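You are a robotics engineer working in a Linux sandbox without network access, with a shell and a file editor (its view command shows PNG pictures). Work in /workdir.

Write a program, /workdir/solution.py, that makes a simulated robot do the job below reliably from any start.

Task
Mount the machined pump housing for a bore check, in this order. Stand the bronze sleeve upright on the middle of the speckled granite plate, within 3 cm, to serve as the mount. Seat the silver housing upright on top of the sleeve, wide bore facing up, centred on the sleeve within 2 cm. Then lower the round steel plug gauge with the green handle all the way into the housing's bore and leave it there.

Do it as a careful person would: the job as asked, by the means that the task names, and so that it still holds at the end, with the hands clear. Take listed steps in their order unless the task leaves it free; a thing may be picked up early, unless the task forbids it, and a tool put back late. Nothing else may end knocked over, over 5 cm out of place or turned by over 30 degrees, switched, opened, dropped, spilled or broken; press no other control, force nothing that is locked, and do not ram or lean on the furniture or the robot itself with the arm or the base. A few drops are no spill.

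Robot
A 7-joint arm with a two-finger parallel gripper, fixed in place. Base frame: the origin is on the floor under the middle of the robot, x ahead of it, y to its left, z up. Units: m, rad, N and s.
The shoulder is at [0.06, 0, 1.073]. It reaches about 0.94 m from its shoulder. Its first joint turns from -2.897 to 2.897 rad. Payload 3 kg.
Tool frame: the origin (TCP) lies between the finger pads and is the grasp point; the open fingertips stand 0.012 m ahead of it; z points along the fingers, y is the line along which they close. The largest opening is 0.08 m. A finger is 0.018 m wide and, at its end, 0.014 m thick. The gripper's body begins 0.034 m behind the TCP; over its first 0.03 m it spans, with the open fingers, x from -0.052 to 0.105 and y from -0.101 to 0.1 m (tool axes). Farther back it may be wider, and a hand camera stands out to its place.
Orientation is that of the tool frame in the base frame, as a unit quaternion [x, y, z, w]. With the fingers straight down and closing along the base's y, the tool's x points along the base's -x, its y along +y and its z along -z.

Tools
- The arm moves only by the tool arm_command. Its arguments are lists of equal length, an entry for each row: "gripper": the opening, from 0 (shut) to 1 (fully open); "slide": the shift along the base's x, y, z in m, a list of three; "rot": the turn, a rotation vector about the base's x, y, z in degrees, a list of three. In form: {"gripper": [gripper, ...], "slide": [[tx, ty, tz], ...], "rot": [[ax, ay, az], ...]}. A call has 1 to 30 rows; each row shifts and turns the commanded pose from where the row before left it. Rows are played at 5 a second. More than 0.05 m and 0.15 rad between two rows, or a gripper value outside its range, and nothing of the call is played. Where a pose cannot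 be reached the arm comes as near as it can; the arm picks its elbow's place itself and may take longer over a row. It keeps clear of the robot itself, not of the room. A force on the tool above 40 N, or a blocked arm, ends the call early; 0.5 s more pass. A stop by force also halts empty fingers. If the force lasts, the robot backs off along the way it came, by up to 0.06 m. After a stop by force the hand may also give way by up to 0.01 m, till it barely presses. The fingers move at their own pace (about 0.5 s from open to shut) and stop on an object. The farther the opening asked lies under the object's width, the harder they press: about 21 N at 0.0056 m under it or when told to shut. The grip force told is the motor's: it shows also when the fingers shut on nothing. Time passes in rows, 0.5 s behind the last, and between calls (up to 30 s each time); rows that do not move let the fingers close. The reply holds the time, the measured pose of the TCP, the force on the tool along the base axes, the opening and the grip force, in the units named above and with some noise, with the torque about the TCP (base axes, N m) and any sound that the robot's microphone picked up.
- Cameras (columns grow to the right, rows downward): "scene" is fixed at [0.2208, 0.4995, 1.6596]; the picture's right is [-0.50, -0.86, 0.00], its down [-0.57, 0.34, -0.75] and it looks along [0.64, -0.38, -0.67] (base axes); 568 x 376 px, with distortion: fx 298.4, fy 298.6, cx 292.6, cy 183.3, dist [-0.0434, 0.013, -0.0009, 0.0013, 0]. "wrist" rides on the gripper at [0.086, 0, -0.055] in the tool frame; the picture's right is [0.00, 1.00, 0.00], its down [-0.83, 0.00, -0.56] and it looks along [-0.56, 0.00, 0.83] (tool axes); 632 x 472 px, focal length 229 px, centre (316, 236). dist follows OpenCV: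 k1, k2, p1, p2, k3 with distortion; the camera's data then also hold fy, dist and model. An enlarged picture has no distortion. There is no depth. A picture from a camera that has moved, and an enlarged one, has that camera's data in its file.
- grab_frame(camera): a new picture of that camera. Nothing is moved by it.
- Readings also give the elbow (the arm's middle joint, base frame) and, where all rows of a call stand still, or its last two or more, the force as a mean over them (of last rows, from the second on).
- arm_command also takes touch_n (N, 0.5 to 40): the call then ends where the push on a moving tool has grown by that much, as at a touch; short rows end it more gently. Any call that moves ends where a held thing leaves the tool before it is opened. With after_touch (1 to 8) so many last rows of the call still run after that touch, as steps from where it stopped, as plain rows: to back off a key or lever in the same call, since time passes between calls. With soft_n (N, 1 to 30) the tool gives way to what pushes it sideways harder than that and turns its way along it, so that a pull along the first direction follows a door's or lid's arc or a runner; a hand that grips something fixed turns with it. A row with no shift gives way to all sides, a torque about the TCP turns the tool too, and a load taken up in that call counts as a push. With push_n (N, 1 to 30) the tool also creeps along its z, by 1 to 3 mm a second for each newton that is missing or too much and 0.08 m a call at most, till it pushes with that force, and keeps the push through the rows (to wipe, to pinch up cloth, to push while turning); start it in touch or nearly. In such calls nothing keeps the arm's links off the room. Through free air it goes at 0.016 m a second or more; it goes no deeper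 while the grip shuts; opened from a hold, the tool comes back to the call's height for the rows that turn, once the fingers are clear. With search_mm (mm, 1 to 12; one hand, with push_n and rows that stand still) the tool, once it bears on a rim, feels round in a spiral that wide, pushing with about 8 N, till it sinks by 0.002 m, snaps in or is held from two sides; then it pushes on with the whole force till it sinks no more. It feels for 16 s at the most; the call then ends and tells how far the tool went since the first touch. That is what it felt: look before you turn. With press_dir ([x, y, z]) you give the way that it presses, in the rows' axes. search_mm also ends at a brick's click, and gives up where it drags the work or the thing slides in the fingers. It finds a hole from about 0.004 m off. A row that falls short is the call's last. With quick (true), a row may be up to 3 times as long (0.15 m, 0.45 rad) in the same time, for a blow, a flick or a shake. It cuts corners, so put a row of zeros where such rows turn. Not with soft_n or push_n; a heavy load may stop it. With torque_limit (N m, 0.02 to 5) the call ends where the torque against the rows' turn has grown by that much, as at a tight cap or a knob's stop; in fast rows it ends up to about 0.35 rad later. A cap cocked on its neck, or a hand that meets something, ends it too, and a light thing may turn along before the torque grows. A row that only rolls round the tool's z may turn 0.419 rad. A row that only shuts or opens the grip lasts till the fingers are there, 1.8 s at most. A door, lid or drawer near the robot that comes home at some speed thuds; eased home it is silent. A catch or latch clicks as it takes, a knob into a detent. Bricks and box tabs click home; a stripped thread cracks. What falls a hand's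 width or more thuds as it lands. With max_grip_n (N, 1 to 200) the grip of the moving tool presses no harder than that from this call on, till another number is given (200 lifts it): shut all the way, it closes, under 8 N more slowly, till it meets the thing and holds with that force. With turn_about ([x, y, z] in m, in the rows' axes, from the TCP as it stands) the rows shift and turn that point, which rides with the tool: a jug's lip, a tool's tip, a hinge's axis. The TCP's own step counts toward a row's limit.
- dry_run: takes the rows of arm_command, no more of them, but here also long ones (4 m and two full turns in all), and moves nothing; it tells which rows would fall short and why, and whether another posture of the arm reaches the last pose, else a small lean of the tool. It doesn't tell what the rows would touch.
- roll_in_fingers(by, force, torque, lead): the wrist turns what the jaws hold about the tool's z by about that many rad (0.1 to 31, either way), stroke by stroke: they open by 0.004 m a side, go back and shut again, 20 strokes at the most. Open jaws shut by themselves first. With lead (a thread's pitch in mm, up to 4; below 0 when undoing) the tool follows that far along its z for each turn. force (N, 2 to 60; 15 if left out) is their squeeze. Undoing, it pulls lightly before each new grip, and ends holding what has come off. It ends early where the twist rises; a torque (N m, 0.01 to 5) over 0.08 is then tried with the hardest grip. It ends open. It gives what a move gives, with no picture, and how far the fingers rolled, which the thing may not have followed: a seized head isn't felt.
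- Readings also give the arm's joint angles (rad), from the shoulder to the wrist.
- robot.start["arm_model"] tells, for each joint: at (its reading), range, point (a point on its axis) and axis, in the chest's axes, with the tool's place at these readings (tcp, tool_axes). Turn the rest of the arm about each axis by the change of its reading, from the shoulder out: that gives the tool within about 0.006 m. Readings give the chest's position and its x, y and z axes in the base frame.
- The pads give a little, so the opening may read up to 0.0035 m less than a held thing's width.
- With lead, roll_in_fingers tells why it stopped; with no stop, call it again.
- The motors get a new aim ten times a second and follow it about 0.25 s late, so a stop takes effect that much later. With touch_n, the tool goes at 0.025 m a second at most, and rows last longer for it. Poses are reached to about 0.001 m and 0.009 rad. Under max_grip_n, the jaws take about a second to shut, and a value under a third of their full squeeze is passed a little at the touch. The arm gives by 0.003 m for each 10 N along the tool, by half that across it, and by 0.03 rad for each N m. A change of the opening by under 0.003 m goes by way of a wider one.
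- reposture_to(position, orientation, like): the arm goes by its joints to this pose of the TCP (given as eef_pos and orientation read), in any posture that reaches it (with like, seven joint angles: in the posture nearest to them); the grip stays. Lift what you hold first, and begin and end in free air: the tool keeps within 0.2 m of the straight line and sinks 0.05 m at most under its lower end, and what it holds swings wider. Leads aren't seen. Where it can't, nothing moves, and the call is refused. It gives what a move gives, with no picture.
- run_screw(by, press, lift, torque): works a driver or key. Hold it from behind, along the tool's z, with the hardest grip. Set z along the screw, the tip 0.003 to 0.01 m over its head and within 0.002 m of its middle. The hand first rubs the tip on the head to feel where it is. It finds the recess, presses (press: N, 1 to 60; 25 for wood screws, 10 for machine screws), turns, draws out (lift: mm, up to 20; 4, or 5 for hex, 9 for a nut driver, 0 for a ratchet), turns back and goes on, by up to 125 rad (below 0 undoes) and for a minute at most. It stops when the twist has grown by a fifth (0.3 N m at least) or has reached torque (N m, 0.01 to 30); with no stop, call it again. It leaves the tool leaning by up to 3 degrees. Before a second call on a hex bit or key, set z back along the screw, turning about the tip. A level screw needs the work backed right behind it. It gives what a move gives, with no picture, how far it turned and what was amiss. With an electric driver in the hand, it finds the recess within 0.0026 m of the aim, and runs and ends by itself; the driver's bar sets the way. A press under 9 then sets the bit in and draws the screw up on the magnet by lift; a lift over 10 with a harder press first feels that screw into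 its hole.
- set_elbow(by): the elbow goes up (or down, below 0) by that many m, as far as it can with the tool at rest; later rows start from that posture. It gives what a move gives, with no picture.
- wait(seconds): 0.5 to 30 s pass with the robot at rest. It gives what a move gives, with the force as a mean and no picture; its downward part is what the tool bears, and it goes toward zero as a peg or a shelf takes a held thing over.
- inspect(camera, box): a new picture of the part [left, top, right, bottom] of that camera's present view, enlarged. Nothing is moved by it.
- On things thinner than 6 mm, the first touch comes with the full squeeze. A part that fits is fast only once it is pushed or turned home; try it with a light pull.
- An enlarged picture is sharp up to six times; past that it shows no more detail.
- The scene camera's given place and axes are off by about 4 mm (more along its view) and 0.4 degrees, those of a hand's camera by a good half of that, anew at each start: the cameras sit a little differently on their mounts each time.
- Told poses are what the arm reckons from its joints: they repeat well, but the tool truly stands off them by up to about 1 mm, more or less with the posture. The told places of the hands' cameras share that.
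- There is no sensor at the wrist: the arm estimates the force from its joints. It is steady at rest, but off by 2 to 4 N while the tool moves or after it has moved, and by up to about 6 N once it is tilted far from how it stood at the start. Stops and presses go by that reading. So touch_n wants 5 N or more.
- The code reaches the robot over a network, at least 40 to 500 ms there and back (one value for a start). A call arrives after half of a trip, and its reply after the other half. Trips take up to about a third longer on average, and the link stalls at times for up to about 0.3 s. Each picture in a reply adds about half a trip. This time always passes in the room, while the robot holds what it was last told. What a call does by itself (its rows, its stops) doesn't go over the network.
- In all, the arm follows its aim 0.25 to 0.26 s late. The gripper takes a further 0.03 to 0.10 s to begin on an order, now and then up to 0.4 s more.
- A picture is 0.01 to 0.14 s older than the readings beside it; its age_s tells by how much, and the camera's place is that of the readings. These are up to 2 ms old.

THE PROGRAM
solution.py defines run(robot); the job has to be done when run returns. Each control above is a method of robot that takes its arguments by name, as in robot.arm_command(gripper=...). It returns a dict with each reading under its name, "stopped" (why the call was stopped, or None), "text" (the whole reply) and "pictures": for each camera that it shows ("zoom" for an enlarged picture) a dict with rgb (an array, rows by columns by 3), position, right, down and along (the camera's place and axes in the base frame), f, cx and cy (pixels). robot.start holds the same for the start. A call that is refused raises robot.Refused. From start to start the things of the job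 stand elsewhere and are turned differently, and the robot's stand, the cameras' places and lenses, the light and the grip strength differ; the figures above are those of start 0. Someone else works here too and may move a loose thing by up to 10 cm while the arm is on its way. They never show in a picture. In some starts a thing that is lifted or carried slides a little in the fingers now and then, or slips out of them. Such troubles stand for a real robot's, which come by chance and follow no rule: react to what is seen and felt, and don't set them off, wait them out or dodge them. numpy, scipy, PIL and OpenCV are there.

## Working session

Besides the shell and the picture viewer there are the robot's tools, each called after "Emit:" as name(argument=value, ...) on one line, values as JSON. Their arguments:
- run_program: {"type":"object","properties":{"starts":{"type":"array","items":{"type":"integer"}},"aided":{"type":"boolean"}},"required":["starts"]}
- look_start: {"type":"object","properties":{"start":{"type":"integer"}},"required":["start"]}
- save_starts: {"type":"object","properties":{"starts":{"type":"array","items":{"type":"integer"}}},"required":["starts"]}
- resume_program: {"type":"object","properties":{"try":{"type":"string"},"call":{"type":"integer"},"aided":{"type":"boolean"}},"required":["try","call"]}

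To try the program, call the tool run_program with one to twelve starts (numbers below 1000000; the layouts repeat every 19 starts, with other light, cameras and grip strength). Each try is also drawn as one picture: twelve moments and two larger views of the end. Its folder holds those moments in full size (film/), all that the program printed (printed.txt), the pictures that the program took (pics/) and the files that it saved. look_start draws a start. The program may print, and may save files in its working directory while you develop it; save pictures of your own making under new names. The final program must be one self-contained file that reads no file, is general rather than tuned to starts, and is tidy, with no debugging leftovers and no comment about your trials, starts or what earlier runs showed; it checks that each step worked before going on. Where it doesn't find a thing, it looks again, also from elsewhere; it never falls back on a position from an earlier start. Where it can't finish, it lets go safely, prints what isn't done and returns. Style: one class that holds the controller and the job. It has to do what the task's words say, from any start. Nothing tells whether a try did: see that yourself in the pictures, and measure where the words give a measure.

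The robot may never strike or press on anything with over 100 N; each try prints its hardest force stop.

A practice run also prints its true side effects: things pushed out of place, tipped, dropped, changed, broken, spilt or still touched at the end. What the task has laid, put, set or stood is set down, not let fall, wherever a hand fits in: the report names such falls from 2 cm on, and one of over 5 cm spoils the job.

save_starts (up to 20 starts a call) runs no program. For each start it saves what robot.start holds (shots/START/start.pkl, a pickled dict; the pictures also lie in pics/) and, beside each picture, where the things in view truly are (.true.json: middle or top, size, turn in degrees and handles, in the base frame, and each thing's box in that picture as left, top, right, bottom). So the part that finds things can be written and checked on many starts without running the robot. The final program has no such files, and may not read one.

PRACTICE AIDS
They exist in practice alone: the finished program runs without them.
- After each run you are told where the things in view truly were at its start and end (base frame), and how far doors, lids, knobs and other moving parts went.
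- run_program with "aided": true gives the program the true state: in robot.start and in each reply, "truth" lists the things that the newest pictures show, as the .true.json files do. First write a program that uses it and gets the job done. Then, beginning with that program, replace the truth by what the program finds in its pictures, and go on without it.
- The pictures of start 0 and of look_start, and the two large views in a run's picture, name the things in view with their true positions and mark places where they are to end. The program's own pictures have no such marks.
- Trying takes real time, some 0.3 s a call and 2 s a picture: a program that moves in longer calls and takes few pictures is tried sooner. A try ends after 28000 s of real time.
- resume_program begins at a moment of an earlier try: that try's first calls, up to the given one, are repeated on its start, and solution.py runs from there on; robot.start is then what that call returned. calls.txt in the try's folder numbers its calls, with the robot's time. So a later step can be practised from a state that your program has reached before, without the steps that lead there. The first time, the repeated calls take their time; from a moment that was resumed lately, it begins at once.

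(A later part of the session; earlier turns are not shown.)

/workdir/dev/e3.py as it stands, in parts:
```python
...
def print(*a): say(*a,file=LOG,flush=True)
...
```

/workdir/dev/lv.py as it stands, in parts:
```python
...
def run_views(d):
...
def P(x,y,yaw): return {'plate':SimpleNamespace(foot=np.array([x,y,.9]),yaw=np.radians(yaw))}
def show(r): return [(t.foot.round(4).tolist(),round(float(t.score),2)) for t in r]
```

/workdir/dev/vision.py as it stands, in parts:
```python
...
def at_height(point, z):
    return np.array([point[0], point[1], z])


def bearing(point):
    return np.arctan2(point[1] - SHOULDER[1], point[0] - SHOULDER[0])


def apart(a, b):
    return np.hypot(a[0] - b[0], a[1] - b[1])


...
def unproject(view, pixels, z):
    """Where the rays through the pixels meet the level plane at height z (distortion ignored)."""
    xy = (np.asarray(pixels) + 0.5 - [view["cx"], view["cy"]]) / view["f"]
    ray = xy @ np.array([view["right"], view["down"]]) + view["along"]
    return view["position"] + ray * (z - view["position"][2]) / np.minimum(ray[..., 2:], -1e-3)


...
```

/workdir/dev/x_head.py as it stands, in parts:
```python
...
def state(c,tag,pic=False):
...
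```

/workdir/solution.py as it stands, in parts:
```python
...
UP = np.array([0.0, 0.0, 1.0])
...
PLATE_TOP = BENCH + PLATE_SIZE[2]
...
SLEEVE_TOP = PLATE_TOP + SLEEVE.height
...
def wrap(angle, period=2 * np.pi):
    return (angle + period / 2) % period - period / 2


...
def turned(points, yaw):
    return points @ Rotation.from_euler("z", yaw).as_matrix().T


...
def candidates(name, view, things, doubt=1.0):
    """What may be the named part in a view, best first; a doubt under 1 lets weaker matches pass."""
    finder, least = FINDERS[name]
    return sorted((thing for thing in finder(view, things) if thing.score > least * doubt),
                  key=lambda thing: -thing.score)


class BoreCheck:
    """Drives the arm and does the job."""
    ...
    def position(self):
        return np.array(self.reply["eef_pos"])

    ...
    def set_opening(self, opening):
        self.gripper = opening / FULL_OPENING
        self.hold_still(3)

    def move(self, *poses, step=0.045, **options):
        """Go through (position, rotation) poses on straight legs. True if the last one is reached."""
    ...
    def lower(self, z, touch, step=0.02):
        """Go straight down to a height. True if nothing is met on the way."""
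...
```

```bash
cd /workdir && sed -n 420,900p solution.py
```

```text
        """Play rows; raises if the load is lost on the way."""
        self.reply = self.robot.arm_command(gripper=[self.gripper] * len(slides), slide=np.array(slides).tolist(),
                                            rot=np.degrees(turns).tolist(), **options)
        if self.load and self.reply["opening"] < self.load.width - 0.005:
            name, self.load = self.load.name, None
            raise RuntimeError(f"the {name} slipped out of the fingers")

    def hold_still(self, rows, **options):
        self.play(np.zeros((rows, 3)), np.zeros((rows, 3)), **options)

    def set_opening(self, opening):
        self.gripper = opening / FULL_OPENING
        self.hold_still(3)

    def move(self, *poses, step=0.045, **options):
        """Go through (position, rotation) poses on straight legs. True if the last one is reached."""
        path = [(self.position, self.rotation)]
        for position, rotation in poses:
            start, frame = path[-1]
            turn = (rotation * frame.inv()).as_rotvec()
            count = 1 + int(max(np.linalg.norm(position - start) / step, np.linalg.norm(turn) / 0.12))
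            path += [(start + share * (position - start), Rotation.from_rotvec(share * turn) * frame)
                     for share in np.arange(1, count + 1) / count]
        for first in range(1, len(path), 30):
            positions, rotations = zip((self.position, self.rotation), *path[first:first + 30])
            self.play(np.diff(positions, axis=0),
                      [(after * before.inv()).as_rotvec() for before, after in zip(rotations, rotations[1:])],
                      **options)
            if (self.reply["stopped"] or np.linalg.norm(self.position - positions[-1]) > 0.004
                    or (self.rotation * rotations[-1].inv()).magnitude() > 0.04):
                return False
        return True

    def lower(self, z, touch, step=0.02):
        """Go straight down to a height. True if nothing is met on the way."""
        for _ in range(4):
            before = self.position
            if self.move((at_height(before, z), self.rotation), step=step, touch_n=touch):
                return True
            if before[2] - self.position[2] < 0.003 or self.position[2] < z + 0.004:
                break
        return False

    def rock(self, pivot, upright, tilt):
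        """Press down lightly while tilting round a narrow cone, which lets a close fit slide in."""
        share = np.linspace(0, 1, 29)
        cone = tilt * np.sin(np.pi * share)[:, None] * heading(7 * np.pi * share)
        turns = np.diff(cone, axis=0, prepend=[(self.rotation * upright.inv()).as_rotvec()])
        self.play(0 * turns, turns, push_n=12, press_dir=[0, 0, -1], turn_about=pivot.tolist())

    def obstacles(self, but=None):
        return np.vstack([BENCH * UP] + [upper_points(name, thing) for name, thing in self.things.items()
                                         if name != but])

    def travel(self, position, rotation):
        """Take the empty hand to a pose, passing over all that stands on the bench."""
        height = max(self.obstacles()[:, 2].max(), BENCH + GAUGE.height) + 0.06
        for _ in range(2):
            above = [drawn_in(at_height(point, max(point[2], height)), frame)
                     for point, frame in ((self.position, self.rotation), (position, rotation))]
            if self.move(*above, (position, rotation)):
                return
            self.unwind(bearing(position))
        raise RuntimeError("the arm can't get there")

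    def unwind(self, angle):
        """Bring the arm into an easy posture, high over the bench."""
        rest = at_height(SHOULDER, 1.3) + 0.5 * heading(bearing(self.position))
        self.move((self.position + 0.03 * UP, self.rotation), (rest, self.rotation))
        self.reply = self.robot.reposture_to(
            position=(at_height(SHOULDER, 1.3) + 0.5 * heading(angle)).tolist(),
            orientation=tool_frame(angle, 0).as_quat().tolist(), like=[angle, -0.3, 0, 1.7, 0, 1.4, 0])

    def carry(self, foot, yaw):
        """Bring the load's foot over a point, no higher than it takes to clear what is in the way."""
        load, shares = self.load, np.linspace(0, 1, 13)
        end = tool_frame(yaw, load.lean)
        turn = (end * self.rotation.inv()).as_rotvec()
        rotations = Rotation.from_rotvec(np.outer(shares, turn)) * self.rotation
        start = self.position - self.rotation.apply(load.grip)
        feet = start + np.outer(shares, foot - start)
        grips = rotations.apply(load.grip)
        points = self.obstacles(but=load.name)
        under_load = apart(feet[:, None], points) < PARTS[load.name].radius + 0.035
        under_hand = apart((feet + grips)[:, None], points) < 0.16
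        floor = np.maximum(np.where(under_load, points[:, 2], BENCH + 0.02),
                           np.where(under_hand, points[:, 2] - grips[:, 2:], BENCH)).max(1) + CLEARANCE
        floor[-1] = max(floor[-1], foot[2])
        feet[:, 2] = (floor - apart(feet[:, None], feet)).max(1)
        legs = [(position, rotations[i]) for i, position in enumerate(feet + grips)]
        if not self.move(*legs, step=0.02):
            raise RuntimeError(f"the arm was held up with the {load.name}")

    # Looking

    def view_of(self, reply, camera):
        """A picture with the colour cast and the error of the camera's mounting taken out."""
        picture = reply["pictures"][camera]
        rgb = picture["rgb"].astype(np.float32) + 8
        view = SimpleNamespace(position=np.array(picture["position"]), f=picture["f"], colours=rgb,
                               axes=np.array([picture[axis] for axis in ("right", "down", "along")]),
                               centre=np.array([picture["cx"], picture["cy"]]) - 0.5)
        if camera == "wrist" and self.gripper == 1:
            self.greys.append(np.median(rgb[:FINGER_ROW], (0, 1)))
            offset = pad_offset(view, self.position, self.rotation)
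            if offset is not None and np.linalg.norm(offset) < 0.012:
                self.camera_offsets.append(offset)
        if self.camera_offsets:
            view.position -= self.rotation.apply(np.median(self.camera_offsets, 0))
        view.colours = rgb / np.median(self.greys, 0)
        return view

    def look(self):
        return self.view_of(self.robot.grab_frame(camera="wrist"), "wrist")

    def zoom(self, view, foot, radius, height):
        """An enlarged picture of an upright cylinder of space."""
        pixels = project(view, np.vstack([circle(radius, z) for z in (0, height)]) + foot)
        size = np.array(view.colours.shape[1::-1])
        low = np.clip(pixels.min(0), 0, size - 40)
        box = np.r_[low, np.clip(pixels.max(0), low + 40, size)].astype(int).tolist()
        return self.view_of(self.robot.inspect(camera="wrist", box=box), "zoom")

    def look_at(self, point, back, above):
        """Take a picture with the open hand above a point and somewhat short of it."""
        yaw = bearing(point)
        position = point - min(back, apart(point, SHOULDER) - 0.33) * heading(yaw) + above * UP
        self.gripper = 1.0
        self.travel(position, tool_frame(yaw, least_lean(position, yaw)))
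        return self.look()

    def spot(self, name, view, doubt=1.0):
        """Find a part in a view and make sure of it in an enlarged picture. None if it isn't there."""
        part = PARTS[name]
        for guess in candidates(name, view, self.things, doubt=0.6)[:3]:
            enlarged = self.zoom(view, guess.foot, part.radius + 0.025, part.height + 0.01)
            found = candidates(name, enlarged, self.things, doubt)
            if found:
                self.things[name] = found[0]
                return found[0]
        return None

    def survey(self, names):
        """Look over the bench, from one side after another, until the named things are found."""
        missing = list(names)
        ahead = np.clip(bearing(self.position), -1, 1)
        for swing, distance in ((0, 0.5), (0, 0.45), (0.5, 0.5), (-0.5, 0.5), (0, 0.65), (0, 0.35), (1, 0.45),
                                (-1, 0.45), (1.8, 0.45), (-1.8, 0.45)):
            if self.things:
                ahead = np.mean([bearing(thing.foot) for thing in self.things.values()])
            middle = at_height(SHOULDER, BENCH) + (distance + 0.1) * heading(np.clip(ahead + swing, -2, 2))
            view = self.look_at(middle, 0.1, 0.41)
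            if "plate" in missing:
                guess = find_plate(view, middle, 0.5)
                plate = guess and find_plate(view, guess.foot, 0.05)
                if plate:
                    self.things["plate"] = plate
                if not plate or plate.score < 0.8:
                    continue
                missing.remove("plate")
            missing = [name for name in missing if not self.spot(name, view)]
            if not missing:
                return
        if "plate" in missing or len(missing) == len(names):
            raise RuntimeError("not found: " + ", ".join(missing))

    def examine(self, name):
        """Look at a part from close above; search the bench if it isn't where it was."""
        for _ in range(4):
            if name not in self.things:
                self.survey([name])
            expected = self.things[name].foot
            view = self.look_at(expected, 0.035, PARTS[name].height + 0.11)
            thing = self.spot(name, view)
            if not thing:
                del self.things[name]
            elif apart(thing.foot, expected) < 0.03:
                return thing
        raise RuntimeError(f"no clear view of the {name}")

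    def sight(self, name, side):
        """Find the part at the top of the stack again, with the load held off to one side of it."""
        expected = self.things[name].foot
        yaw = bearing(expected)
        for distance in (0.1, 0.15):
            self.carry(expected + PARTS[name].height * UP + distance * side - 0.02 * heading(yaw), yaw)
            thing = self.spot(name, self.look(), doubt=0.8)
            if thing and np.linalg.norm(thing.foot - expected) < 0.012:
                return thing.foot + PARTS[name].height * UP
        raise RuntimeError(f"the {name} has left its place")

    def handle_end(self):
        """The height at which the held gauge's handle ends."""
        top = handle_top(self.look(), self.position, self.position[2] - 0.08)
        if top is None:
            raise RuntimeError("the handle isn't seen between the fingers")
        return top

    def disc_error(self, mouth, foot):
        """How far the held gauge, with its foot at this height, is from being right over the bore."""
        view = self.zoom(self.look(), mouth, 0.055, 0.03)
        disc = fit_circles(view, at_height(self.position, foot + DISC_HEIGHT), [DISC_RADIUS])
        return at_height(disc - fit_circles(view, mouth, RIM_RADII[1:], share=0.6), 0)

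    def check_plate(self, view, hidden=None):
        """The middle of the plate's top; the plate is found again in case it has been moved."""
        known = self.things["plate"]
        plate = find_plate(view, known.foot, 0.12, hidden)
        if not plate:
            del self.things["plate"]
            raise RuntimeError("the plate isn't where it was")
        if apart(plate.foot, known.foot) > 0.022:
            self.things["plate"] = plate
        return at_height(self.things["plate"].foot, PLATE_TOP)

    def review(self):
        """Look at the plate from the side and count the steps that hold."""
        foot = self.things["plate"].foot
        view = self.look_at(foot, 0.22, 0.35)
        stack = np.vstack([circle(HOUSING.radius, z - BENCH) for z in (SLEEVE_TOP, RIM_TOP)]) + foot
        middle = self.check_plate(view, hidden=stack)
        view = self.zoom(view, middle, 0.085, 0.26)
        bronze = outlines(bronze_mask(view), 400)
        if not bronze:
            return 0
        mount, _ = fit_end(view, bronze[0], PLATE_TOP, SLEEVE.radius, far=False)
        seated = [thing for thing in candidates("housing", view, self.things) if thing.foot[2] == SLEEVE_TOP]
        if not seated and not any(apart(thing.foot, mount) < 0.01 for thing in candidates("sleeve", view, self.things)):
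            return 0
        self.things["sleeve"] = SimpleNamespace(foot=mount, yaw=0.0)
        if not seated:
            return int(apart(mount, middle) < 0.018)
        housing = self.things["housing"] = seated[0]
        top = handle_top(view, housing.foot, RIM_TOP + 0.02) if "gauge" in self.homes else None
        if top:
            self.things["gauge"] = SimpleNamespace(foot=at_height(housing.foot, top - GAUGE.height), yaw=0.0)
        if apart(mount, middle) > 0.026:
            return 0
        if apart(housing.foot, mount) > (0.018 if top else 0.012):
            return 1
        return 3 if top and top - GAUGE.height < BORE_FLOOR + 0.003 else 2

    # Handling

    def plan_grip(self, name, goal):
        """Choose a grip that is clear of the other things and in reach both here and at the goal."""
        thing, part = self.things[name], PARTS[name]
        ahead, points = bearing(thing.foot), self.obstacles(but=name)
        if name == "housing":
            ways = [(wall + side, WALL_RADIUS * heading(wall))
                    for wall in thing.yaw + FREE_WALL_ANGLES for side in (-np.pi / 2, np.pi / 2)]
        elif name == "gauge":
            ways = [(thing.yaw + (flat + 0.5) * np.pi / 4, np.zeros(3)) for flat in range(8)]
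        else:
            ways = [(ahead + swing, np.zeros(3)) for swing in np.radians(np.arange(-90, 91, 15))]
        plans = []
        for yaw, offset in ways:
            swing = abs(wrap(yaw - ahead))
            offset = offset + (part.height - part.depth) * UP
            position = thing.foot + offset
            there = goal + turned(offset, bearing(goal) - yaw)
            lean = max(least_lean(position + 0.06 * UP, yaw), least_lean(there + 0.06 * UP, bearing(goal)))
            rotation = tool_frame(yaw, lean)
            crowding = max(0, 0.015 - hand_gap(position, rotation, part.opening, points))
            if swing < 1.8 and lean < 0.7:
                plans.append(SimpleNamespace(origin=thing.foot, offset=offset, yaw=yaw, rotation=rotation,
                                             cost=lean + 0.25 * swing + 30 * crowding))
        if not plans:
            raise RuntimeError(f"the {name} is out of reach")
        return sorted(plans, key=lambda plan: plan.cost)[self.misses[name] % min(3, len(plans))]

    def approach(self, name, goal):
        """Bring the open fingers just over a part that is seen to be still there. Gives the grip's plan."""
        part, doubted = PARTS[name], []
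        for _ in range(4):
            thing = self.examine(name)
            plan = self.plan_grip(name, goal)
            self.gripper = part.opening / FULL_OPENING
            ready = thing.foot + plan.offset + (part.depth + 0.03) * UP
            self.travel(at_height(ready, max(ready[2], BENCH + GAUGE.height + 0.02)), plan.rotation)
            self.lower(ready[2], touch=8)
            view = self.look()
            seen = candidates(name, view, self.things, doubt=0.7)
            if (any(same_place(view, other.foot, thing.foot, part.height) for other in seen)
                    or any(apart(foot, thing.foot) < 0.003 for foot in doubted)):
                self.move((ready, plan.rotation))
                return plan
            doubted.append(thing.foot)
            if seen:
                self.things[name] = seen[0]
        raise RuntimeError(f"the {name} doesn't stay in place")

    def pick(self, name, goal):
        """Grip a part where it stands. After a miss, the next best grip is taken."""
        part = PARTS[name]
        try:
            plan = self.approach(name, goal)
            self.lower((plan.origin + plan.offset)[2], touch=7)
            if self.position[2] > plan.origin[2] + part.height - 0.012:
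                raise RuntimeError(f"the fingers don't get down round the {name}")
            self.set_opening(0)
            if abs(self.reply["opening"] - part.width) > 0.004:
                self.set_opening(part.opening)
                raise RuntimeError(f"no proper grip on the {name}")
        except RuntimeError:
            self.misses[name] += 1
            raise
        fingers, ahead = self.rotation.apply(UP), heading(plan.yaw)
        grip = self.rotation.inv().apply(self.position - plan.origin)
        grip[1] = plan.rotation.inv().apply(plan.offset)[1]
        self.load = SimpleNamespace(name=name, origin=plan.origin, yaw=plan.yaw, width=self.reply["opening"],
                                    lean=np.arctan2(fingers @ ahead, -fingers @ UP), grip=grip)
        self.homes.setdefault(name, plan.origin)

    def release(self, foot):
        """Open the hand and draw it straight up, clear of the part that now stands at this foot."""
        name, self.load = self.load.name, None
        self.things[name] = SimpleNamespace(foot=foot, yaw=0.0)
        self.set_opening(PARTS[name].opening)
        self.move((self.position + 0.05 * UP, self.rotation), step=0.015)

    def set_down(self, foot, yaw):
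        """Stand the load at a place and let go once it is borne."""
        self.carry(foot, yaw)
        rest = (foot + self.rotation.apply(self.load.grip))[2]
        self.lower(rest + 0.003, PARTS[self.load.name].touch, step=0.004)
        if self.lower(rest - 0.012, PARTS[self.load.name].touch, step=0.003) or self.position[2] > rest + 0.03:
            raise RuntimeError(f"the {self.load.name} found no footing")
        self.release(foot)

    def put_back(self):
        origin = self.load.origin
        place = origin if origin[2] <= PLATE_TOP else self.homes[self.load.name]
        self.set_down(place, self.load.yaw + bearing(place) - bearing(origin))

    def let_go(self):
        """Stand the load on whatever is beneath it."""
        self.lower(BENCH, PARTS[self.load.name].touch, step=0.004)
        self.release(self.position - self.rotation.apply(self.load.grip))

    def free_hand(self):
        """Get rid of any load without dropping it, and draw the fingers up."""
        for way in (self.put_back, self.put_back, self.let_go):
            try:
                if self.load:
                    way()
            except self.setbacks as setback:
                print("Setback while freeing the hand:", setback)
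        self.move((self.position + 0.04 * UP, self.rotation), step=0.02)

    def unstack(self, *names):
        """Take those of the named parts that are on the stack back to where they came from."""
        for name in names:
            if name in self.homes and name in self.things and self.things[name].foot[2] > PLATE_TOP + 0.01:
                self.pick(name, self.homes[name])
                self.set_down(self.homes[name], bearing(self.homes[name]))

    # The steps

    def stand_sleeve(self):
        self.unstack("gauge", "housing")
        middle = at_height(self.things["plate"].foot, PLATE_TOP)
        yaw = bearing(middle)
        self.pick("sleeve", middle)
        self.carry(middle - 0.05 * heading(yaw) + 0.08 * UP, yaw)
        self.set_down(self.check_plate(self.look()), yaw)

    def seat_housing(self):
        self.unstack("gauge")
        seat = at_height(self.things["sleeve"].foot, SLEEVE_TOP)
        yaw = bearing(seat)
        self.pick("housing", seat)
        seat = self.sight("sleeve", side=-np.sign(self.load.grip[1]) * heading(yaw + np.pi / 2))
        self.set_down(seat, yaw)

    def lower_gauge(self):
        mouth = at_height(self.things["housing"].foot, RIM_TOP)
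        yaw = bearing(mouth)
        self.pick("gauge", mouth)
        length = self.handle_end() - self.load.origin[2]
        if self.load.origin[2] <= PLATE_TOP:
            left = heading(yaw + np.pi / 2)
            mouth = self.sight("housing", side=np.copysign(1, (self.position - mouth) @ left) * left)
            self.carry(mouth, yaw)
        upright, before = self.rotation, np.inf
        for attempt in range(16):
            foot = self.handle_end() - length
            print(round(1000 * (RIM_TOP - foot)), end=" ")
            if attempt and RIM_TOP - 0.016 < foot: print("e", (1000*turned(self.disc_error(mouth, foot), -yaw)[:2]).round(1), end=" ")
            if foot < BORE_FLOOR + 0.0012 or max(before, foot) < BORE_FLOOR + 0.003:
                break
            if foot < RIM_TOP - 0.002 or attempt % 2:
                stuck = before - foot < 0.002
                self.rock((foot + DISC_HEIGHT / 2 - self.position[2]) * UP, upright, np.radians(3 if stuck else 2))
            elif attempt % 6 == 4:
                self.hold_still(5, push_n=10, search_mm=5, press_dir=[0, 0, -1])
            else:
                hang = self.position[2] - foot
                self.move((at_height(self.position, RIM_TOP + 0.005 + hang), upright), step=0.008)
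                error = self.disc_error(mouth, self.position[2] - hang)
                print("aim", (1000*turned(error, -yaw)[:2]).round(1), end=" ")
                self.move((self.position - error, self.rotation))
                self.lower(BORE_FLOOR + hang - 0.005, touch=6, step=0.003)
            before = foot
        foot = self.handle_end() - length
        if foot > RIM_TOP - 0.005:
            raise RuntimeError("the gauge doesn't go in")
        self.release(at_height(mouth, foot))

    def run(self):
        steps = (self.stand_sleeve, self.seat_housing, self.lower_gauge)
        for rounds_left in reversed(range(ROUNDS)):
            try:
                if "plate" not in self.things:
                    self.survey(["plate", *(name for name in PARTS if name not in self.things)])
                self.done = self.review() if self.homes else 0
                if self.done == len(steps) or not rounds_left:
                    break
                steps[self.done]()
            except self.setbacks as setback:
                print("Setback:", setback, self.position)
                self.free_hand()
        for number, outcome in enumerate(OUTCOMES):
            print("Done:" if number < self.done else "NOT done:", outcome)


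def run(robot):
    BoreCheck(robot).run()
```

```bash
cd /workdir && ls runs | tail -30; ls runs/030_start106; cat runs/030_start106/printed.txt | head -40; head -70 runs/030_start106/calls.txt | cut -c1-170; cat dev/lv.py; cat dev/x_head.py
```

```text
028_start115
028_start116
028_start117
028_start118
028_start125
028_start126
029_start200
029_start201
029_start202
029_start203
029_start204
029_start205
029_start206
029_start207
029_start208
029_start209
029_start210
029_start211
030_start106
030_start125
030_start207
030_start210
030_start212
030_start213
030_start214
030_start215
030_start216
030_start217
030_start218
030_start219
calls.txt
film
film.png
pics
printed.txt
solution.py
Setback: the gauge slipped out of the fingers [0.7559 0.4079 1.2275]
Setback: it found no way there; nothing moved [0.0115 0.2668 1.3371]
Setback: it found no way there; nothing moved [-0.0251  0.4916  1.2996]
Setback: it found no way there; nothing moved [0.0117 0.2676 1.3378]
Setback: it found no way there; nothing moved [-0.0297  0.4914  1.3005]
Setback: it found no way there; nothing moved [-0.026   0.4921  1.3009]
Setback: it found no way there; nothing moved [-0.0286  0.4923  1.2996]
Setback: it found no way there; nothing moved [-0.0259  0.4929  1.2995]
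Setback: it found no way there; nothing moved [-0.0286  0.4916  1.2995]
Setback: it found no way there; nothing moved [-0.0304  0.4916  1.2998]
Setback: it found no way there; nothing moved [-0.0308  0.4908  1.2999]
Setback: it found no way there; nothing moved [-0.0309  0.4915  1.2993]
Setback: it found no way there; nothing moved [-0.0277  0.4918  1.3002]
Setback: it found no way there; nothing moved [0.0126 0.2651 1.3376]
Setback: it found no way there; nothing moved [-0.0291  0.492   1.3006]
Setback: it found no way there; nothing moved [-0.0289  0.492   1.2995]
Setback: it found no way there; nothing moved [-0.0287  0.4924  1.3007]
Done: the sleeve stands on the middle of the plate
Done: the housing is seated on the sleeve
NOT done: the gauge is all the way in the bore
1 2.8 s arm_command
2 3.1 s grab_frame
3 4.0 s inspect
4 5.0 s inspect
5 5.5 s inspect
6 8.0 s arm_command
7 8.2 s grab_frame
8 8.7 s inspect
9 10.5 s arm_command
10 13.7 s arm_command
11 13.9 s grab_frame
12 15.1 s arm_command
13 17.8 s arm_command
14 19.4 s arm_command
15 26.1 s arm_command
16 27.1 s arm_command
17 27.3 s grab_frame
18 31.3 s arm_command
19 33.4 s arm_command
20 34.8 s arm_command
21 36.2 s arm_command
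22 37.7 s arm_command
23 40.2 s arm_command
24 40.5 s grab_frame
25 41.0 s inspect
26 44.8 s arm_command
27 45.0 s grab_frame
28 45.5 s inspect
29 48.7 s arm_command
30 50.5 s arm_command
31 50.8 s grab_frame
32 51.9 s arm_command
33 54.7 s arm_command
34 56.2 s arm_command
35 63.0 s arm_command
36 66.5 s arm_command
37 66.7 s grab_frame
38 67.1 s inspect
39 70.5 s arm_command
40 72.7 s arm_command
41 74.3 s arm_command
42 75.9 s arm_command
43 77.4 s arm_command
44 79.8 s arm_command
45 80.0 s grab_frame
46 80.5 s inspect
47 83.4 s arm_command
48 83.6 s grab_frame
49 84.0 s inspect
50 86.7 s arm_command
51 87.6 s arm_command
52 87.8 s grab_frame
53 89.0 s arm_command
54 91.8 s arm_command
55 93.6 s arm_command
56 93.8 s grab_frame
57 99.8 s arm_command
58 100.0 s grab_frame
59 101.0 s inspect
60 103.6 s arm_command
61 104.9 s arm_command
62 107.4 s arm_command
63 107.7 s grab_frame
64 108.2 s inspect
65 111.2 s arm_command
66 111.4 s grab_frame
67 114.4 s arm_command
68 114.6 s grab_frame
69 116.4 s arm_command
70 116.6 s grab_frame
"""Logged views of a run, calibrated like the program does."""
import sys,glob,os; sys.path[:0]=['/workdir','/workdir/dev']
from solution import *
from util import load,sheet
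from PIL import Image
np.set_printoptions(suppress=True,precision=4,linewidth=220)
CAM=np.array([[0,1,0],[-.83,0,-.56],[-.56,0,.83]]); CAM=CAM/np.linalg.norm(CAM,axis=1)[:,None]
def run_views(d):
    c=BoreCheck(SimpleNamespace(start=None,Refused=KeyError)); out={}
    for p in sorted(glob.glob(f'/workdir/runs/{d}/pics/*.png')):
        n,cam=os.path.basename(p)[:-4].split('_')
        if cam=='scene' or n=='000': continue
        pic=load(p)
        if cam=='wrist':
            A=np.array([pic[k] for k in ('right','down','along')])
            R=Rotation.from_matrix(A.T@CAM); pos=pic['position']-R.apply([.086,0,-.055])
            c.reply=dict(eef_pos=pos,orientation=R.as_quat())
            c.gripper=1.0 if len(c.greys)<3 else 0
        v=c.view_of(dict(pictures={cam:pic}),cam); v.rgb=pic['rgb']; v.tcp=c.position; v.cam=cam; v.R=c.rotation
        out[int(n)]=v
    return out
def P(x,y,yaw): return {'plate':SimpleNamespace(foot=np.array([x,y,.9]),yaw=np.radians(yaw))}
def show(r): return [(t.foot.round(4).tolist(),round(float(t.score),2)) for t in r]

np.set_printoptions(suppress=True,precision=2,linewidth=220)
def state(c,tag,pic=False):
    r=c.reply; R=c.rotation
    if pic:
        g=c.robot.inspect(camera='wrist',box=[216,60,416,260]); t=g.get('truth') or {}
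        if isinstance(t,list): t={x['name']:x for x in t}
    else: t={}
    print(tag,'t',round(r['clock'],1),'p',c.position*1000,'dR',np.degrees((R*c.R0.inv()).as_rotvec()),'F',np.array(r['ft_force']),'M',np.array(r['moment']),'op',r['opening'],r['stopped'])
    for k,v in t.items():
        if 'gauge' in k or 'machined' in k: print('     ',k,{a:b for a,b in v.items() if a in('centre','tilt','yaw','foot_top_z')})
```

View /workdir/runs/030_start106/film.png

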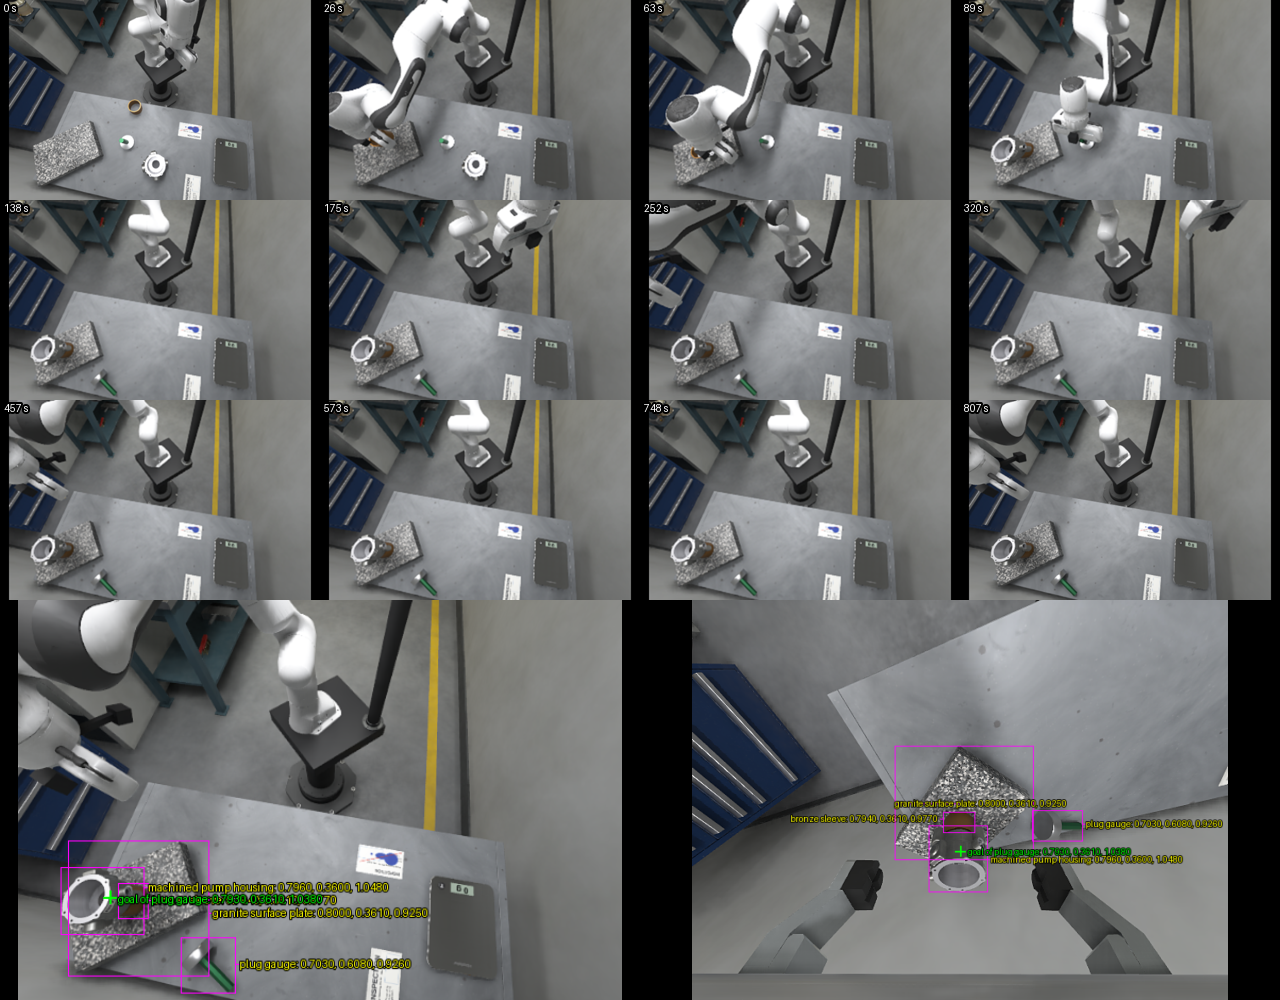

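```bash
cd /workdir && sed -n 55,110p runs/030_start106/calls.txt | tr '\n' ';'; ls runs/030_start106/pics | grep png | head -60 | tr '\n' ' '; cat runs/030_start216/printed.txt
```

```text
55 93.6 s arm_command;56 93.8 s grab_frame;57 99.8 s arm_command;58 100.0 s grab_frame;59 101.0 s inspect;60 103.6 s arm_command;61 104.9 s arm_command;62 107.4 s arm_command;63 107.7 s grab_frame;64 108.2 s inspect;65 111.2 s arm_command;66 111.4 s grab_frame;67 114.4 s arm_command;68 114.6 s grab_frame;69 116.4 s arm_command;70 116.6 s grab_frame;71 119.1 s arm_command;72 119.3 s grab_frame;73 123.1 s arm_command;74 123.3 s grab_frame;75 126.4 s arm_command;76 126.6 s grab_frame;77 129.4 s arm_command;78 129.7 s grab_frame;79 132.7 s arm_command;80 133.0 s grab_frame;81 137.7 s arm_command;82 137.9 s grab_frame;83 144.4 s arm_command;84 145.9 s arm_command;85 147.4 s arm_command;86 151.5 s arm_command;87 151.7 s grab_frame;88 152.2 s inspect;89 154.6 s arm_command;90 154.8 s grab_frame;91 156.5 s arm_command;92 156.8 s grab_frame;93 159.4 s arm_command;94 159.6 s grab_frame;95 163.3 s arm_command;96 163.5 s grab_frame;97 168.2 s arm_command;98 168.4 s grab_frame;99 168.8 s inspect;100 171.5 s arm_command;101 171.8 s grab_frame;102 174.8 s arm_command;103 175.1 s grab_frame;104 179.8 s arm_command;105 180.1 s grab_frame;106 186.2 s arm_command;107 189.0 s arm_command;108 190.6 s arm_command;109 194.8 s arm_command;110 195.1 s grab_frame;000_scene.png 000_wrist.png 002_wrist.png 003_zoom.png 004_zoom.png 006_zoom.png 008_wrist.png 009_zoom.png 013_wrist.png 021_wrist.png 030_wrist.png 031_zoom.png 034_wrist.png 035_zoom.png 039_wrist.png 047_wrist.png 048_zoom.png 057_wrist.png 058_zoom.png 061_wrist.png 062_zoom.png 065_wrist.png 070_wrist.png 073_wrist.png 074_zoom.png 079_wrist.png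 080_zoom.png 082_wrist.png 085_wrist.png 087_wrist.png 089_wrist.png 092_wrist.png 094_wrist.png 096_wrist.png 099_wrist.png 102_wrist.png 109_wrist.png 110_zoom.png 113_wrist.png 115_wrist.png 117_wrist.png 120_wrist.png 122_wrist.png 123_zoom.png 125_wrist.png 128_wrist.png 130_wrist.png 137_wrist.png 138_zoom.png 141_wrist.png 143_wrist.png 145_wrist.png 147_wrist.png 150_wrist.png 152_wrist.png 154_wrist.png 157_wrist.png 164_wrist.png 165_zoom.png 167_wrist.png Setback: the gauge slipped out of the fingers [0.4523 0.5222 1.0483]
-28 aim [ 0.1 -0.1] 19 32 49 52 Done: the sleeve stands on the middle of the plate
Done: the housing is seated on the sleeve
Done: the gauge is all the way in the bore
```

```bash
cd /workdir && cat > dev/t216.py <<'E'
from lv import *
V=run_views('030_start216')
for n,v in V.items():
    print(n,v.cam,v.tcp.round(3))
E
cd dev && python t216.py
```

```text
2 wrist [0.332 0.42  1.31 ]
3 zoom [0.332 0.42  1.31 ]
4 zoom [0.332 0.42  1.31 ]
5 zoom [0.332 0.42  1.31 ]
8 wrist [0.308 0.439 1.064]
9 zoom [0.308 0.439 1.064]
12 wrist [0.325 0.468 0.983]
20 wrist [0.671 0.324 1.064]
29 wrist [0.522 0.242 1.25 ]
30 zoom [0.522 0.242 1.25 ]
33 wrist [0.477 0.627 1.098]
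34 zoom [0.477 0.627 1.098]
37 wrist [0.534 0.633 1.015]
44 wrist [0.672 0.388 1.099]
45 zoom [0.672 0.388 1.099]
54 wrist [0.522 0.243 1.249]
55 zoom [0.522 0.243 1.249]
57 wrist [0.268 0.571 1.134]
58 zoom [0.268 0.571 1.134]
62 wrist [0.281 0.602 1.053]
67 wrist [0.281 0.601 1.   ]
72 wrist [0.521 0.244 1.25 ]
73 zoom [0.521 0.244 1.25 ]
76 wrist [0.269 0.569 1.135]
77 zoom [0.269 0.569 1.135]
79 wrist [0.369 0.523 1.134]
80 zoom [0.369 0.523 1.134]
84 wrist [0.385 0.555 1.054]
89 wrist [0.386 0.554 1.   ]
92 wrist [0.646 0.434 1.219]
93 zoom [0.646 0.434 1.219]
95 wrist [0.711 0.355 1.22 ]
98 wrist [0.71  0.355 1.197]
99 zoom [0.71  0.355 1.197]
106 wrist [0.711 0.355 1.173]
109 wrist [0.71  0.355 1.159]
111 wrist [0.71  0.355 1.143]
114 wrist [0.71  0.355 1.14 ]
115 wrist [0.71  0.355 1.14 ]
119 wrist [0.521 0.244 1.249]
120 zoom [0.521 0.244 1.249]
```

View /workdir/runs/030_start216/film.png

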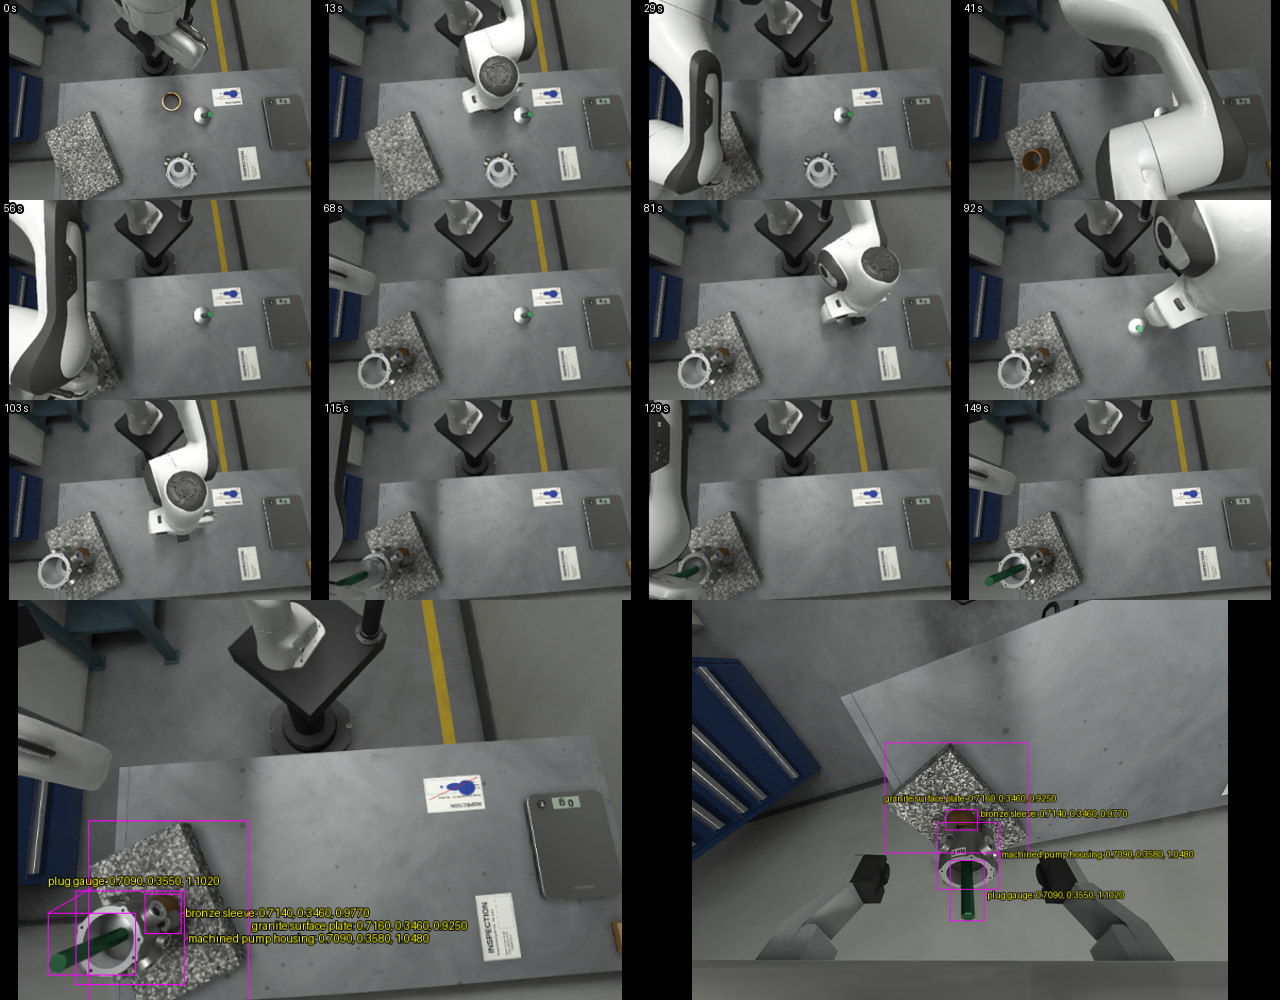

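```bash
cd /workdir/dev && cat util.py | sed -n 1,60p; cat > t216.py <<'E'
from lv import *
V=run_views('030_start216')
th=P(0.716,0.346,0)
for n in (30,45,55):
    print(n,show(candidates('sleeve',V[n],th,0.5)),show(candidates('housing',V[n],th,0.5)))
for n in (33,34,37):
    print(n,show(candidates('housing',V[n],th,0.5)), V[n].R.as_euler('ZYX',degrees=True).round(1))
print(V[44].R.as_euler('ZYX',degrees=True).round(1))
ims=[cv2.resize(V[n].rgb,(632,472)) for n in (34,37,44,45)]
Image.fromarray(np.vstack([np.hstack(ims[:2]),np.hstack(ims[2:])])).save('/tmp/a.png')
E
python t216.py; sed -n 28,48p ../runs/030_start216/calls.txt | tr '\n' ';'
```

```text
import numpy as np, json, cv2, glob
from PIL import Image
def load(path):
    c=json.load(open(path.replace('.png','.json')))
    c={k:(np.array(v) if isinstance(v,list) else v) for k,v in c.items()}
    c['rgb']=np.array(Image.open(path).convert('RGB'))
    return c
def project(c,P):
    d=np.asarray(P,float)-c['position']
    z=d@c['along']; x=d@c['right']/z; y=d@c['down']/z
    if c.get('dist') is not None:
        k1,k2,p1,p2,k3=c['dist']; r2=x*x+y*y; s=1+k1*r2+k2*r2*r2+k3*r2**3
        x,y=x*s+2*p1*x*y+p2*(r2+2*x*x), y*s+p1*(r2+2*y*y)+2*p2*x*y
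    return np.stack([c['cx']+c['f']*x,c['cy']+c.get('fy',c['f'])*y],-1)
def rect(c,ctr,z,half,res):
    a=np.arange(-half,half,res)
    X,Y=np.meshgrid(ctr[0]+a,ctr[1]-a)
    uv=project(c,np.stack([X,Y,np.full_like(X,z)],-1)).astype(np.float32)
    return cv2.remap(c['rgb'],uv[...,0],uv[...,1],cv2.INTER_LINEAR)
def sheet(ims,cols,path):
    h=max(i.shape[0] for i in ims); w=max(i.shape[1] for i in ims)
    rows=(len(ims)+cols-1)//cols
    S=np.zeros((rows*h,cols*w,3),np.uint8)
    for k,i in enumerate(ims):
        if i.ndim==2: i=np.dstack([i]*3)
        S[(k//cols)*h:(k//cols)*h+i.shape[0],(k%cols)*w:(k%cols)*w+i.shape[1]]=i
    Image.fromarray(S).save(path)
import pickle
def logs(pattern=('009_*','014_*')):
    out={}
    for p in pattern:
        for d in sorted(glob.glob('/workdir/runs/'+p)):
            try: out[d.split('/')[-1]]=pickle.load(open(d+'/log.pkl','rb'))
            except FileNotFoundError: pass
    return out
def prep(e):
    w=dict(e['wrist']); g=np.median(w['rgb'][:300].reshape(-1,3),0).astype(np.float32)+8
    w['grey']=g; z=None
    if e.get('zoom') is not None: z=dict(e['zoom']); z['grey']=g
    return w,z
def tc(e,n): return np.array(e['truth'][n]['centre'])
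def tbore(e):
    h=e['truth']['machined pump housing']; y=np.radians(h['yaw']+110)
    b=e['truth'].get("No 2 housing's bore")
    p=np.array(h['centre'])+.0028*np.array([np.cos(y),np.sin(y),0])
    if b and np.hypot(*(np.array(b['top'])-p)[:2])<.002: p=(p+np.array(b['top']))/2
    return np.array([p[0],p[1],h['foot_top_z'][1]])
np.set_printoptions(suppress=True,precision=2,linewidth=220)
30 [([0.7151, 0.3468, 0.95], 0.99)] []
45 [([0.7152, 0.3459, 0.95], 0.98)] []
55 [] [([0.7112, 0.3566, 1.004], 0.91), ([0.6372, 0.4042, 0.95], 0.33), ([0.7795, 0.3959, 0.95], 0.3)]
33 [([0.4976, 0.6542, 0.9], 0.9)] [-123.3    2.1 -180. ]
34 [([0.4975, 0.6543, 0.9], 0.89), ([0.4629, 0.6436, 0.9], 0.33)] [-123.3    2.1 -180. ]
37 [([0.4975, 0.6538, 0.9], 0.67), ([0.3971, 0.7278, 0.9], 0.28)] [-121.1    6.   179.7]
[-152.1    6.3  179.8]
28 41.7 s inspect;29 43.5 s arm_command;30 45.2 s arm_command;31 45.3 s grab_frame;32 46.3 s arm_command;33 49.0 s arm_command;34 50.4 s arm_command;35 56.4 s arm_command;36 56.5 s grab_frame;37 56.6 s inspect;38 59.9 s arm_command;39 61.9 s arm_command;40 63.3 s arm_command;41 64.7 s arm_command;42 66.1 s arm_command;43 68.3 s arm_command;44 68.4 s grab_frame;45 68.8 s inspect;46 72.2 s arm_command;47 72.3 s grab_frame;48 72.5 s inspect;
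```

View /tmp/a.png

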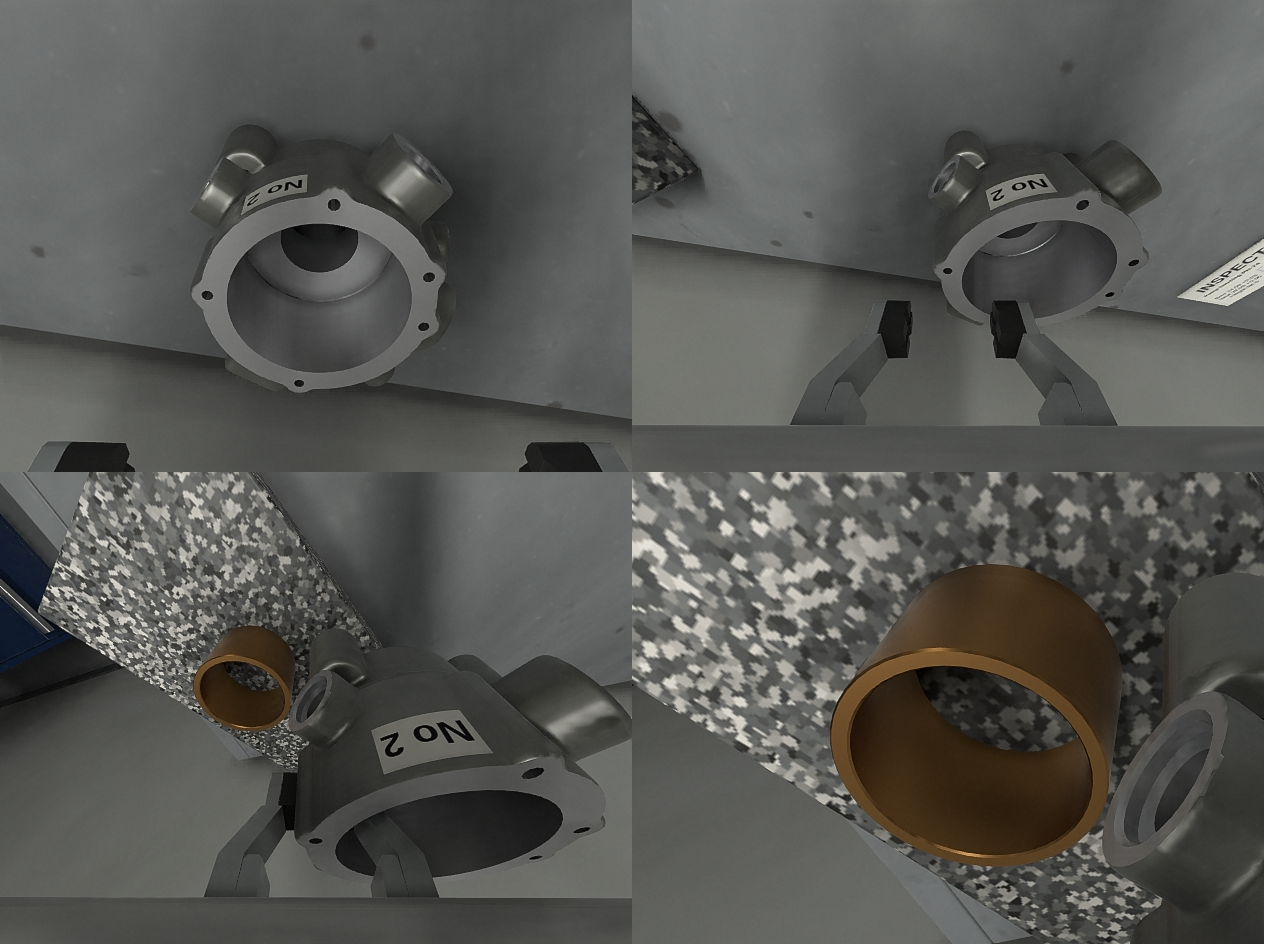

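```bash
cd /workdir/dev && cat > toff.py <<'E'
from lv import *
import sys
from multiprocessing import Pool
def one(d):
    V=run_views(d); ks=list(V); out=[]
    for i,n in enumerate(ks):
        v=V[n]
        if v.cam=='zoom' and 1.07<v.tcp[2]<1.13 and V[ks[i-1]].cam=='wrist':
            th={'plate':SimpleNamespace(foot=at_height(v.tcp,.9),yaw=0)}
            th['plate'].foot=at_height(unproject(v,np.array([316,236.]),.98),.9)
            s=[t for t in candidates('sleeve',v,th,0.8) if t.foot[2]==PLATE_TOP]
            if not s or apart(s[0].foot,v.tcp)<0.045: continue
            th['plate'].foot=at_height(s[0].foot,.9)
            nxt=[V[m] for m in ks[i+1:] if V[m].cam=='zoom' and V[m].tcp[2]>1.24]
            if not nxt: continue
            h=[t for t in candidates('housing',nxt[0],th) if t.foot[2]==SLEEVE_TOP]
            if not h: continue
            yaw=bearing(s[0].foot); side=np.sign(turned(v.tcp-s[0].foot,-yaw)[1])
            e=turned(h[0].foot-s[0].foot,-yaw)*1000
            f=v.R.apply(UP)
            out.append(f"{d} {n} side {side:+.0f} ahead {e[0]:5.1f} away {e[1]*side:5.1f} lean {np.degrees(np.arccos(-f[2])):4.1f} hyaw {np.degrees(wrap(h[0].yaw-yaw)):5.0f}")
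    return out
if __name__=='__main__':
    ds=[os.path.basename(p) for pat in sys.argv[1:] for p in sorted(glob.glob('/workdir/runs/'+pat))]
    with Pool(4) as p:
        for o in p.map(one,ds):
            for l in o: print(l)
E
nproc; python toff.py '028_*' '029_*' '030_*'
```

```text
2
028_start104 49 side +1 ahead   0.5 away   0.5 lean  0.6 hyaw  -135
028_start106 70 side -1 ahead  -1.4 away  -3.1 lean 21.3 hyaw    36
028_start109 47 side +1 ahead   2.7 away  -5.1 lean 14.1 hyaw  -137
028_start112 47 side -1 ahead   0.4 away  -1.4 lean  9.0 hyaw   -52
028_start113 48 side -1 ahead   0.2 away  -2.7 lean  2.4 hyaw   -56
028_start114 66 side -1 ahead  -1.8 away  -3.5 lean  9.1 hyaw   -54
028_start115 45 side -1 ahead  -1.5 away  -1.4 lean 28.2 hyaw   -52
028_start116 47 side +1 ahead   3.6 away  -1.0 lean 11.9 hyaw  -136
028_start117 52 side -1 ahead  -1.5 away  -1.3 lean  0.5 hyaw   -44
028_start118 47 side -1 ahead  -2.9 away  -1.9 lean  5.3 hyaw    43
028_start125 50 side -1 ahead  -1.0 away  -1.8 lean 21.3 hyaw    35
028_start126 48 side +1 ahead  -1.3 away  -1.5 lean  0.3 hyaw  -143
029_start200 74 side +1 ahead   0.8 away  -1.2 lean  0.6 hyaw   127
029_start201 50 side -1 ahead   2.5 away  -0.7 lean 22.2 hyaw    37
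029_start202 48 side +1 ahead  -1.0 away  -1.2 lean  0.5 hyaw  -142
029_start203 48 side +1 ahead  -3.2 away  -1.5 lean  0.3 hyaw   128
029_start204 44 side +1 ahead   3.0 away  -1.0 lean 14.1 hyaw  -136
029_start205 47 side +1 ahead  -0.9 away  -0.8 lean  0.1 hyaw   126
029_start206 46 side -1 ahead  -0.9 away  -1.3 lean  2.6 hyaw   -45
029_start207 46 side -1 ahead   0.6 away  -3.5 lean  9.2 hyaw   -53
029_start208 45 side -1 ahead  -0.9 away  -1.4 lean  2.1 hyaw   -52
029_start209 46 side -1 ahead   0.4 away  -0.5 lean 10.0 hyaw   -53
029_start210 50 side -1 ahead  -0.2 away  -0.9 lean 29.4 hyaw   -52
029_start211 53 side +1 ahead  -3.4 away  -2.1 lean  0.4 hyaw  -133
030_start106 48 side -1 ahead  -1.1 away  -2.5 lean 21.5 hyaw    36
030_start125 57 side -1 ahead   1.2 away  -3.2 lean 21.3 hyaw   -43
030_start207 45 side -1 ahead  -0.0 away  -3.4 lean  9.0 hyaw   -54
030_start210 50 side -1 ahead  -0.9 away  -2.0 lean 29.4 hyaw   -53
030_start212 45 side -1 ahead   0.8 away  -2.2 lean  0.6 hyaw   -44
030_start213 63 side -1 ahead  -1.0 away  -1.7 lean  6.6 hyaw    44
030_start214 49 side +1 ahead  -1.3 away  -2.5 lean  0.1 hyaw   128
030_start215 70 side -1 ahead  -3.4 away  -0.7 lean  0.2 hyaw   -56
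030_start216 45 side +1 ahead   1.5 away  11.3 lean  6.3 hyaw   135
030_start217 45 side +1 ahead  -0.1 away  -1.0 lean  0.4 hyaw   127
030_start218 47 side +1 ahead   0.8 away  -1.7 lean  0.2 hyaw  -133
030_start219 47 side +1 ahead   1.1 away  -3.0 lean  6.3 hyaw   124
```

```bash
cd /workdir && cp solution.py dev/sol_v030.py && cat dev/sol_v030.py dev/x_head.py > solution.py && cat >> solution.py <<'E'

def run(robot):
    c=BoreCheck(robot); c.reply=robot.wait(seconds=0.5); c.R0=c.rotation; c.gripper=0
    def st(tag):
        g=robot.inspect(camera='wrist',box=[100,40,632,440]); t=g.get('truth') or {}
        if isinstance(t,list): t={x['name']:x for x in t}
        state(c,tag)
        for k,v in t.items():
            if 'machined' in k or 'sleeve' in k: print('     ',k,{a:b for a,b in v.items() if a in('centre','tilt','yaw','foot_top_z')})
    st('start')
    z=c.position[2]
    c.lower(1.004+0.067+0.003,12,step=0.004); st('low1')
    c.lower(1.004+0.067-0.012,12,step=0.003); st('low2')
    c.set_opening(0.036); st('open')
    c.move((c.position+0.05*UP,c.rotation),step=0.015); st('up')
E
```

```text
(no output)
```

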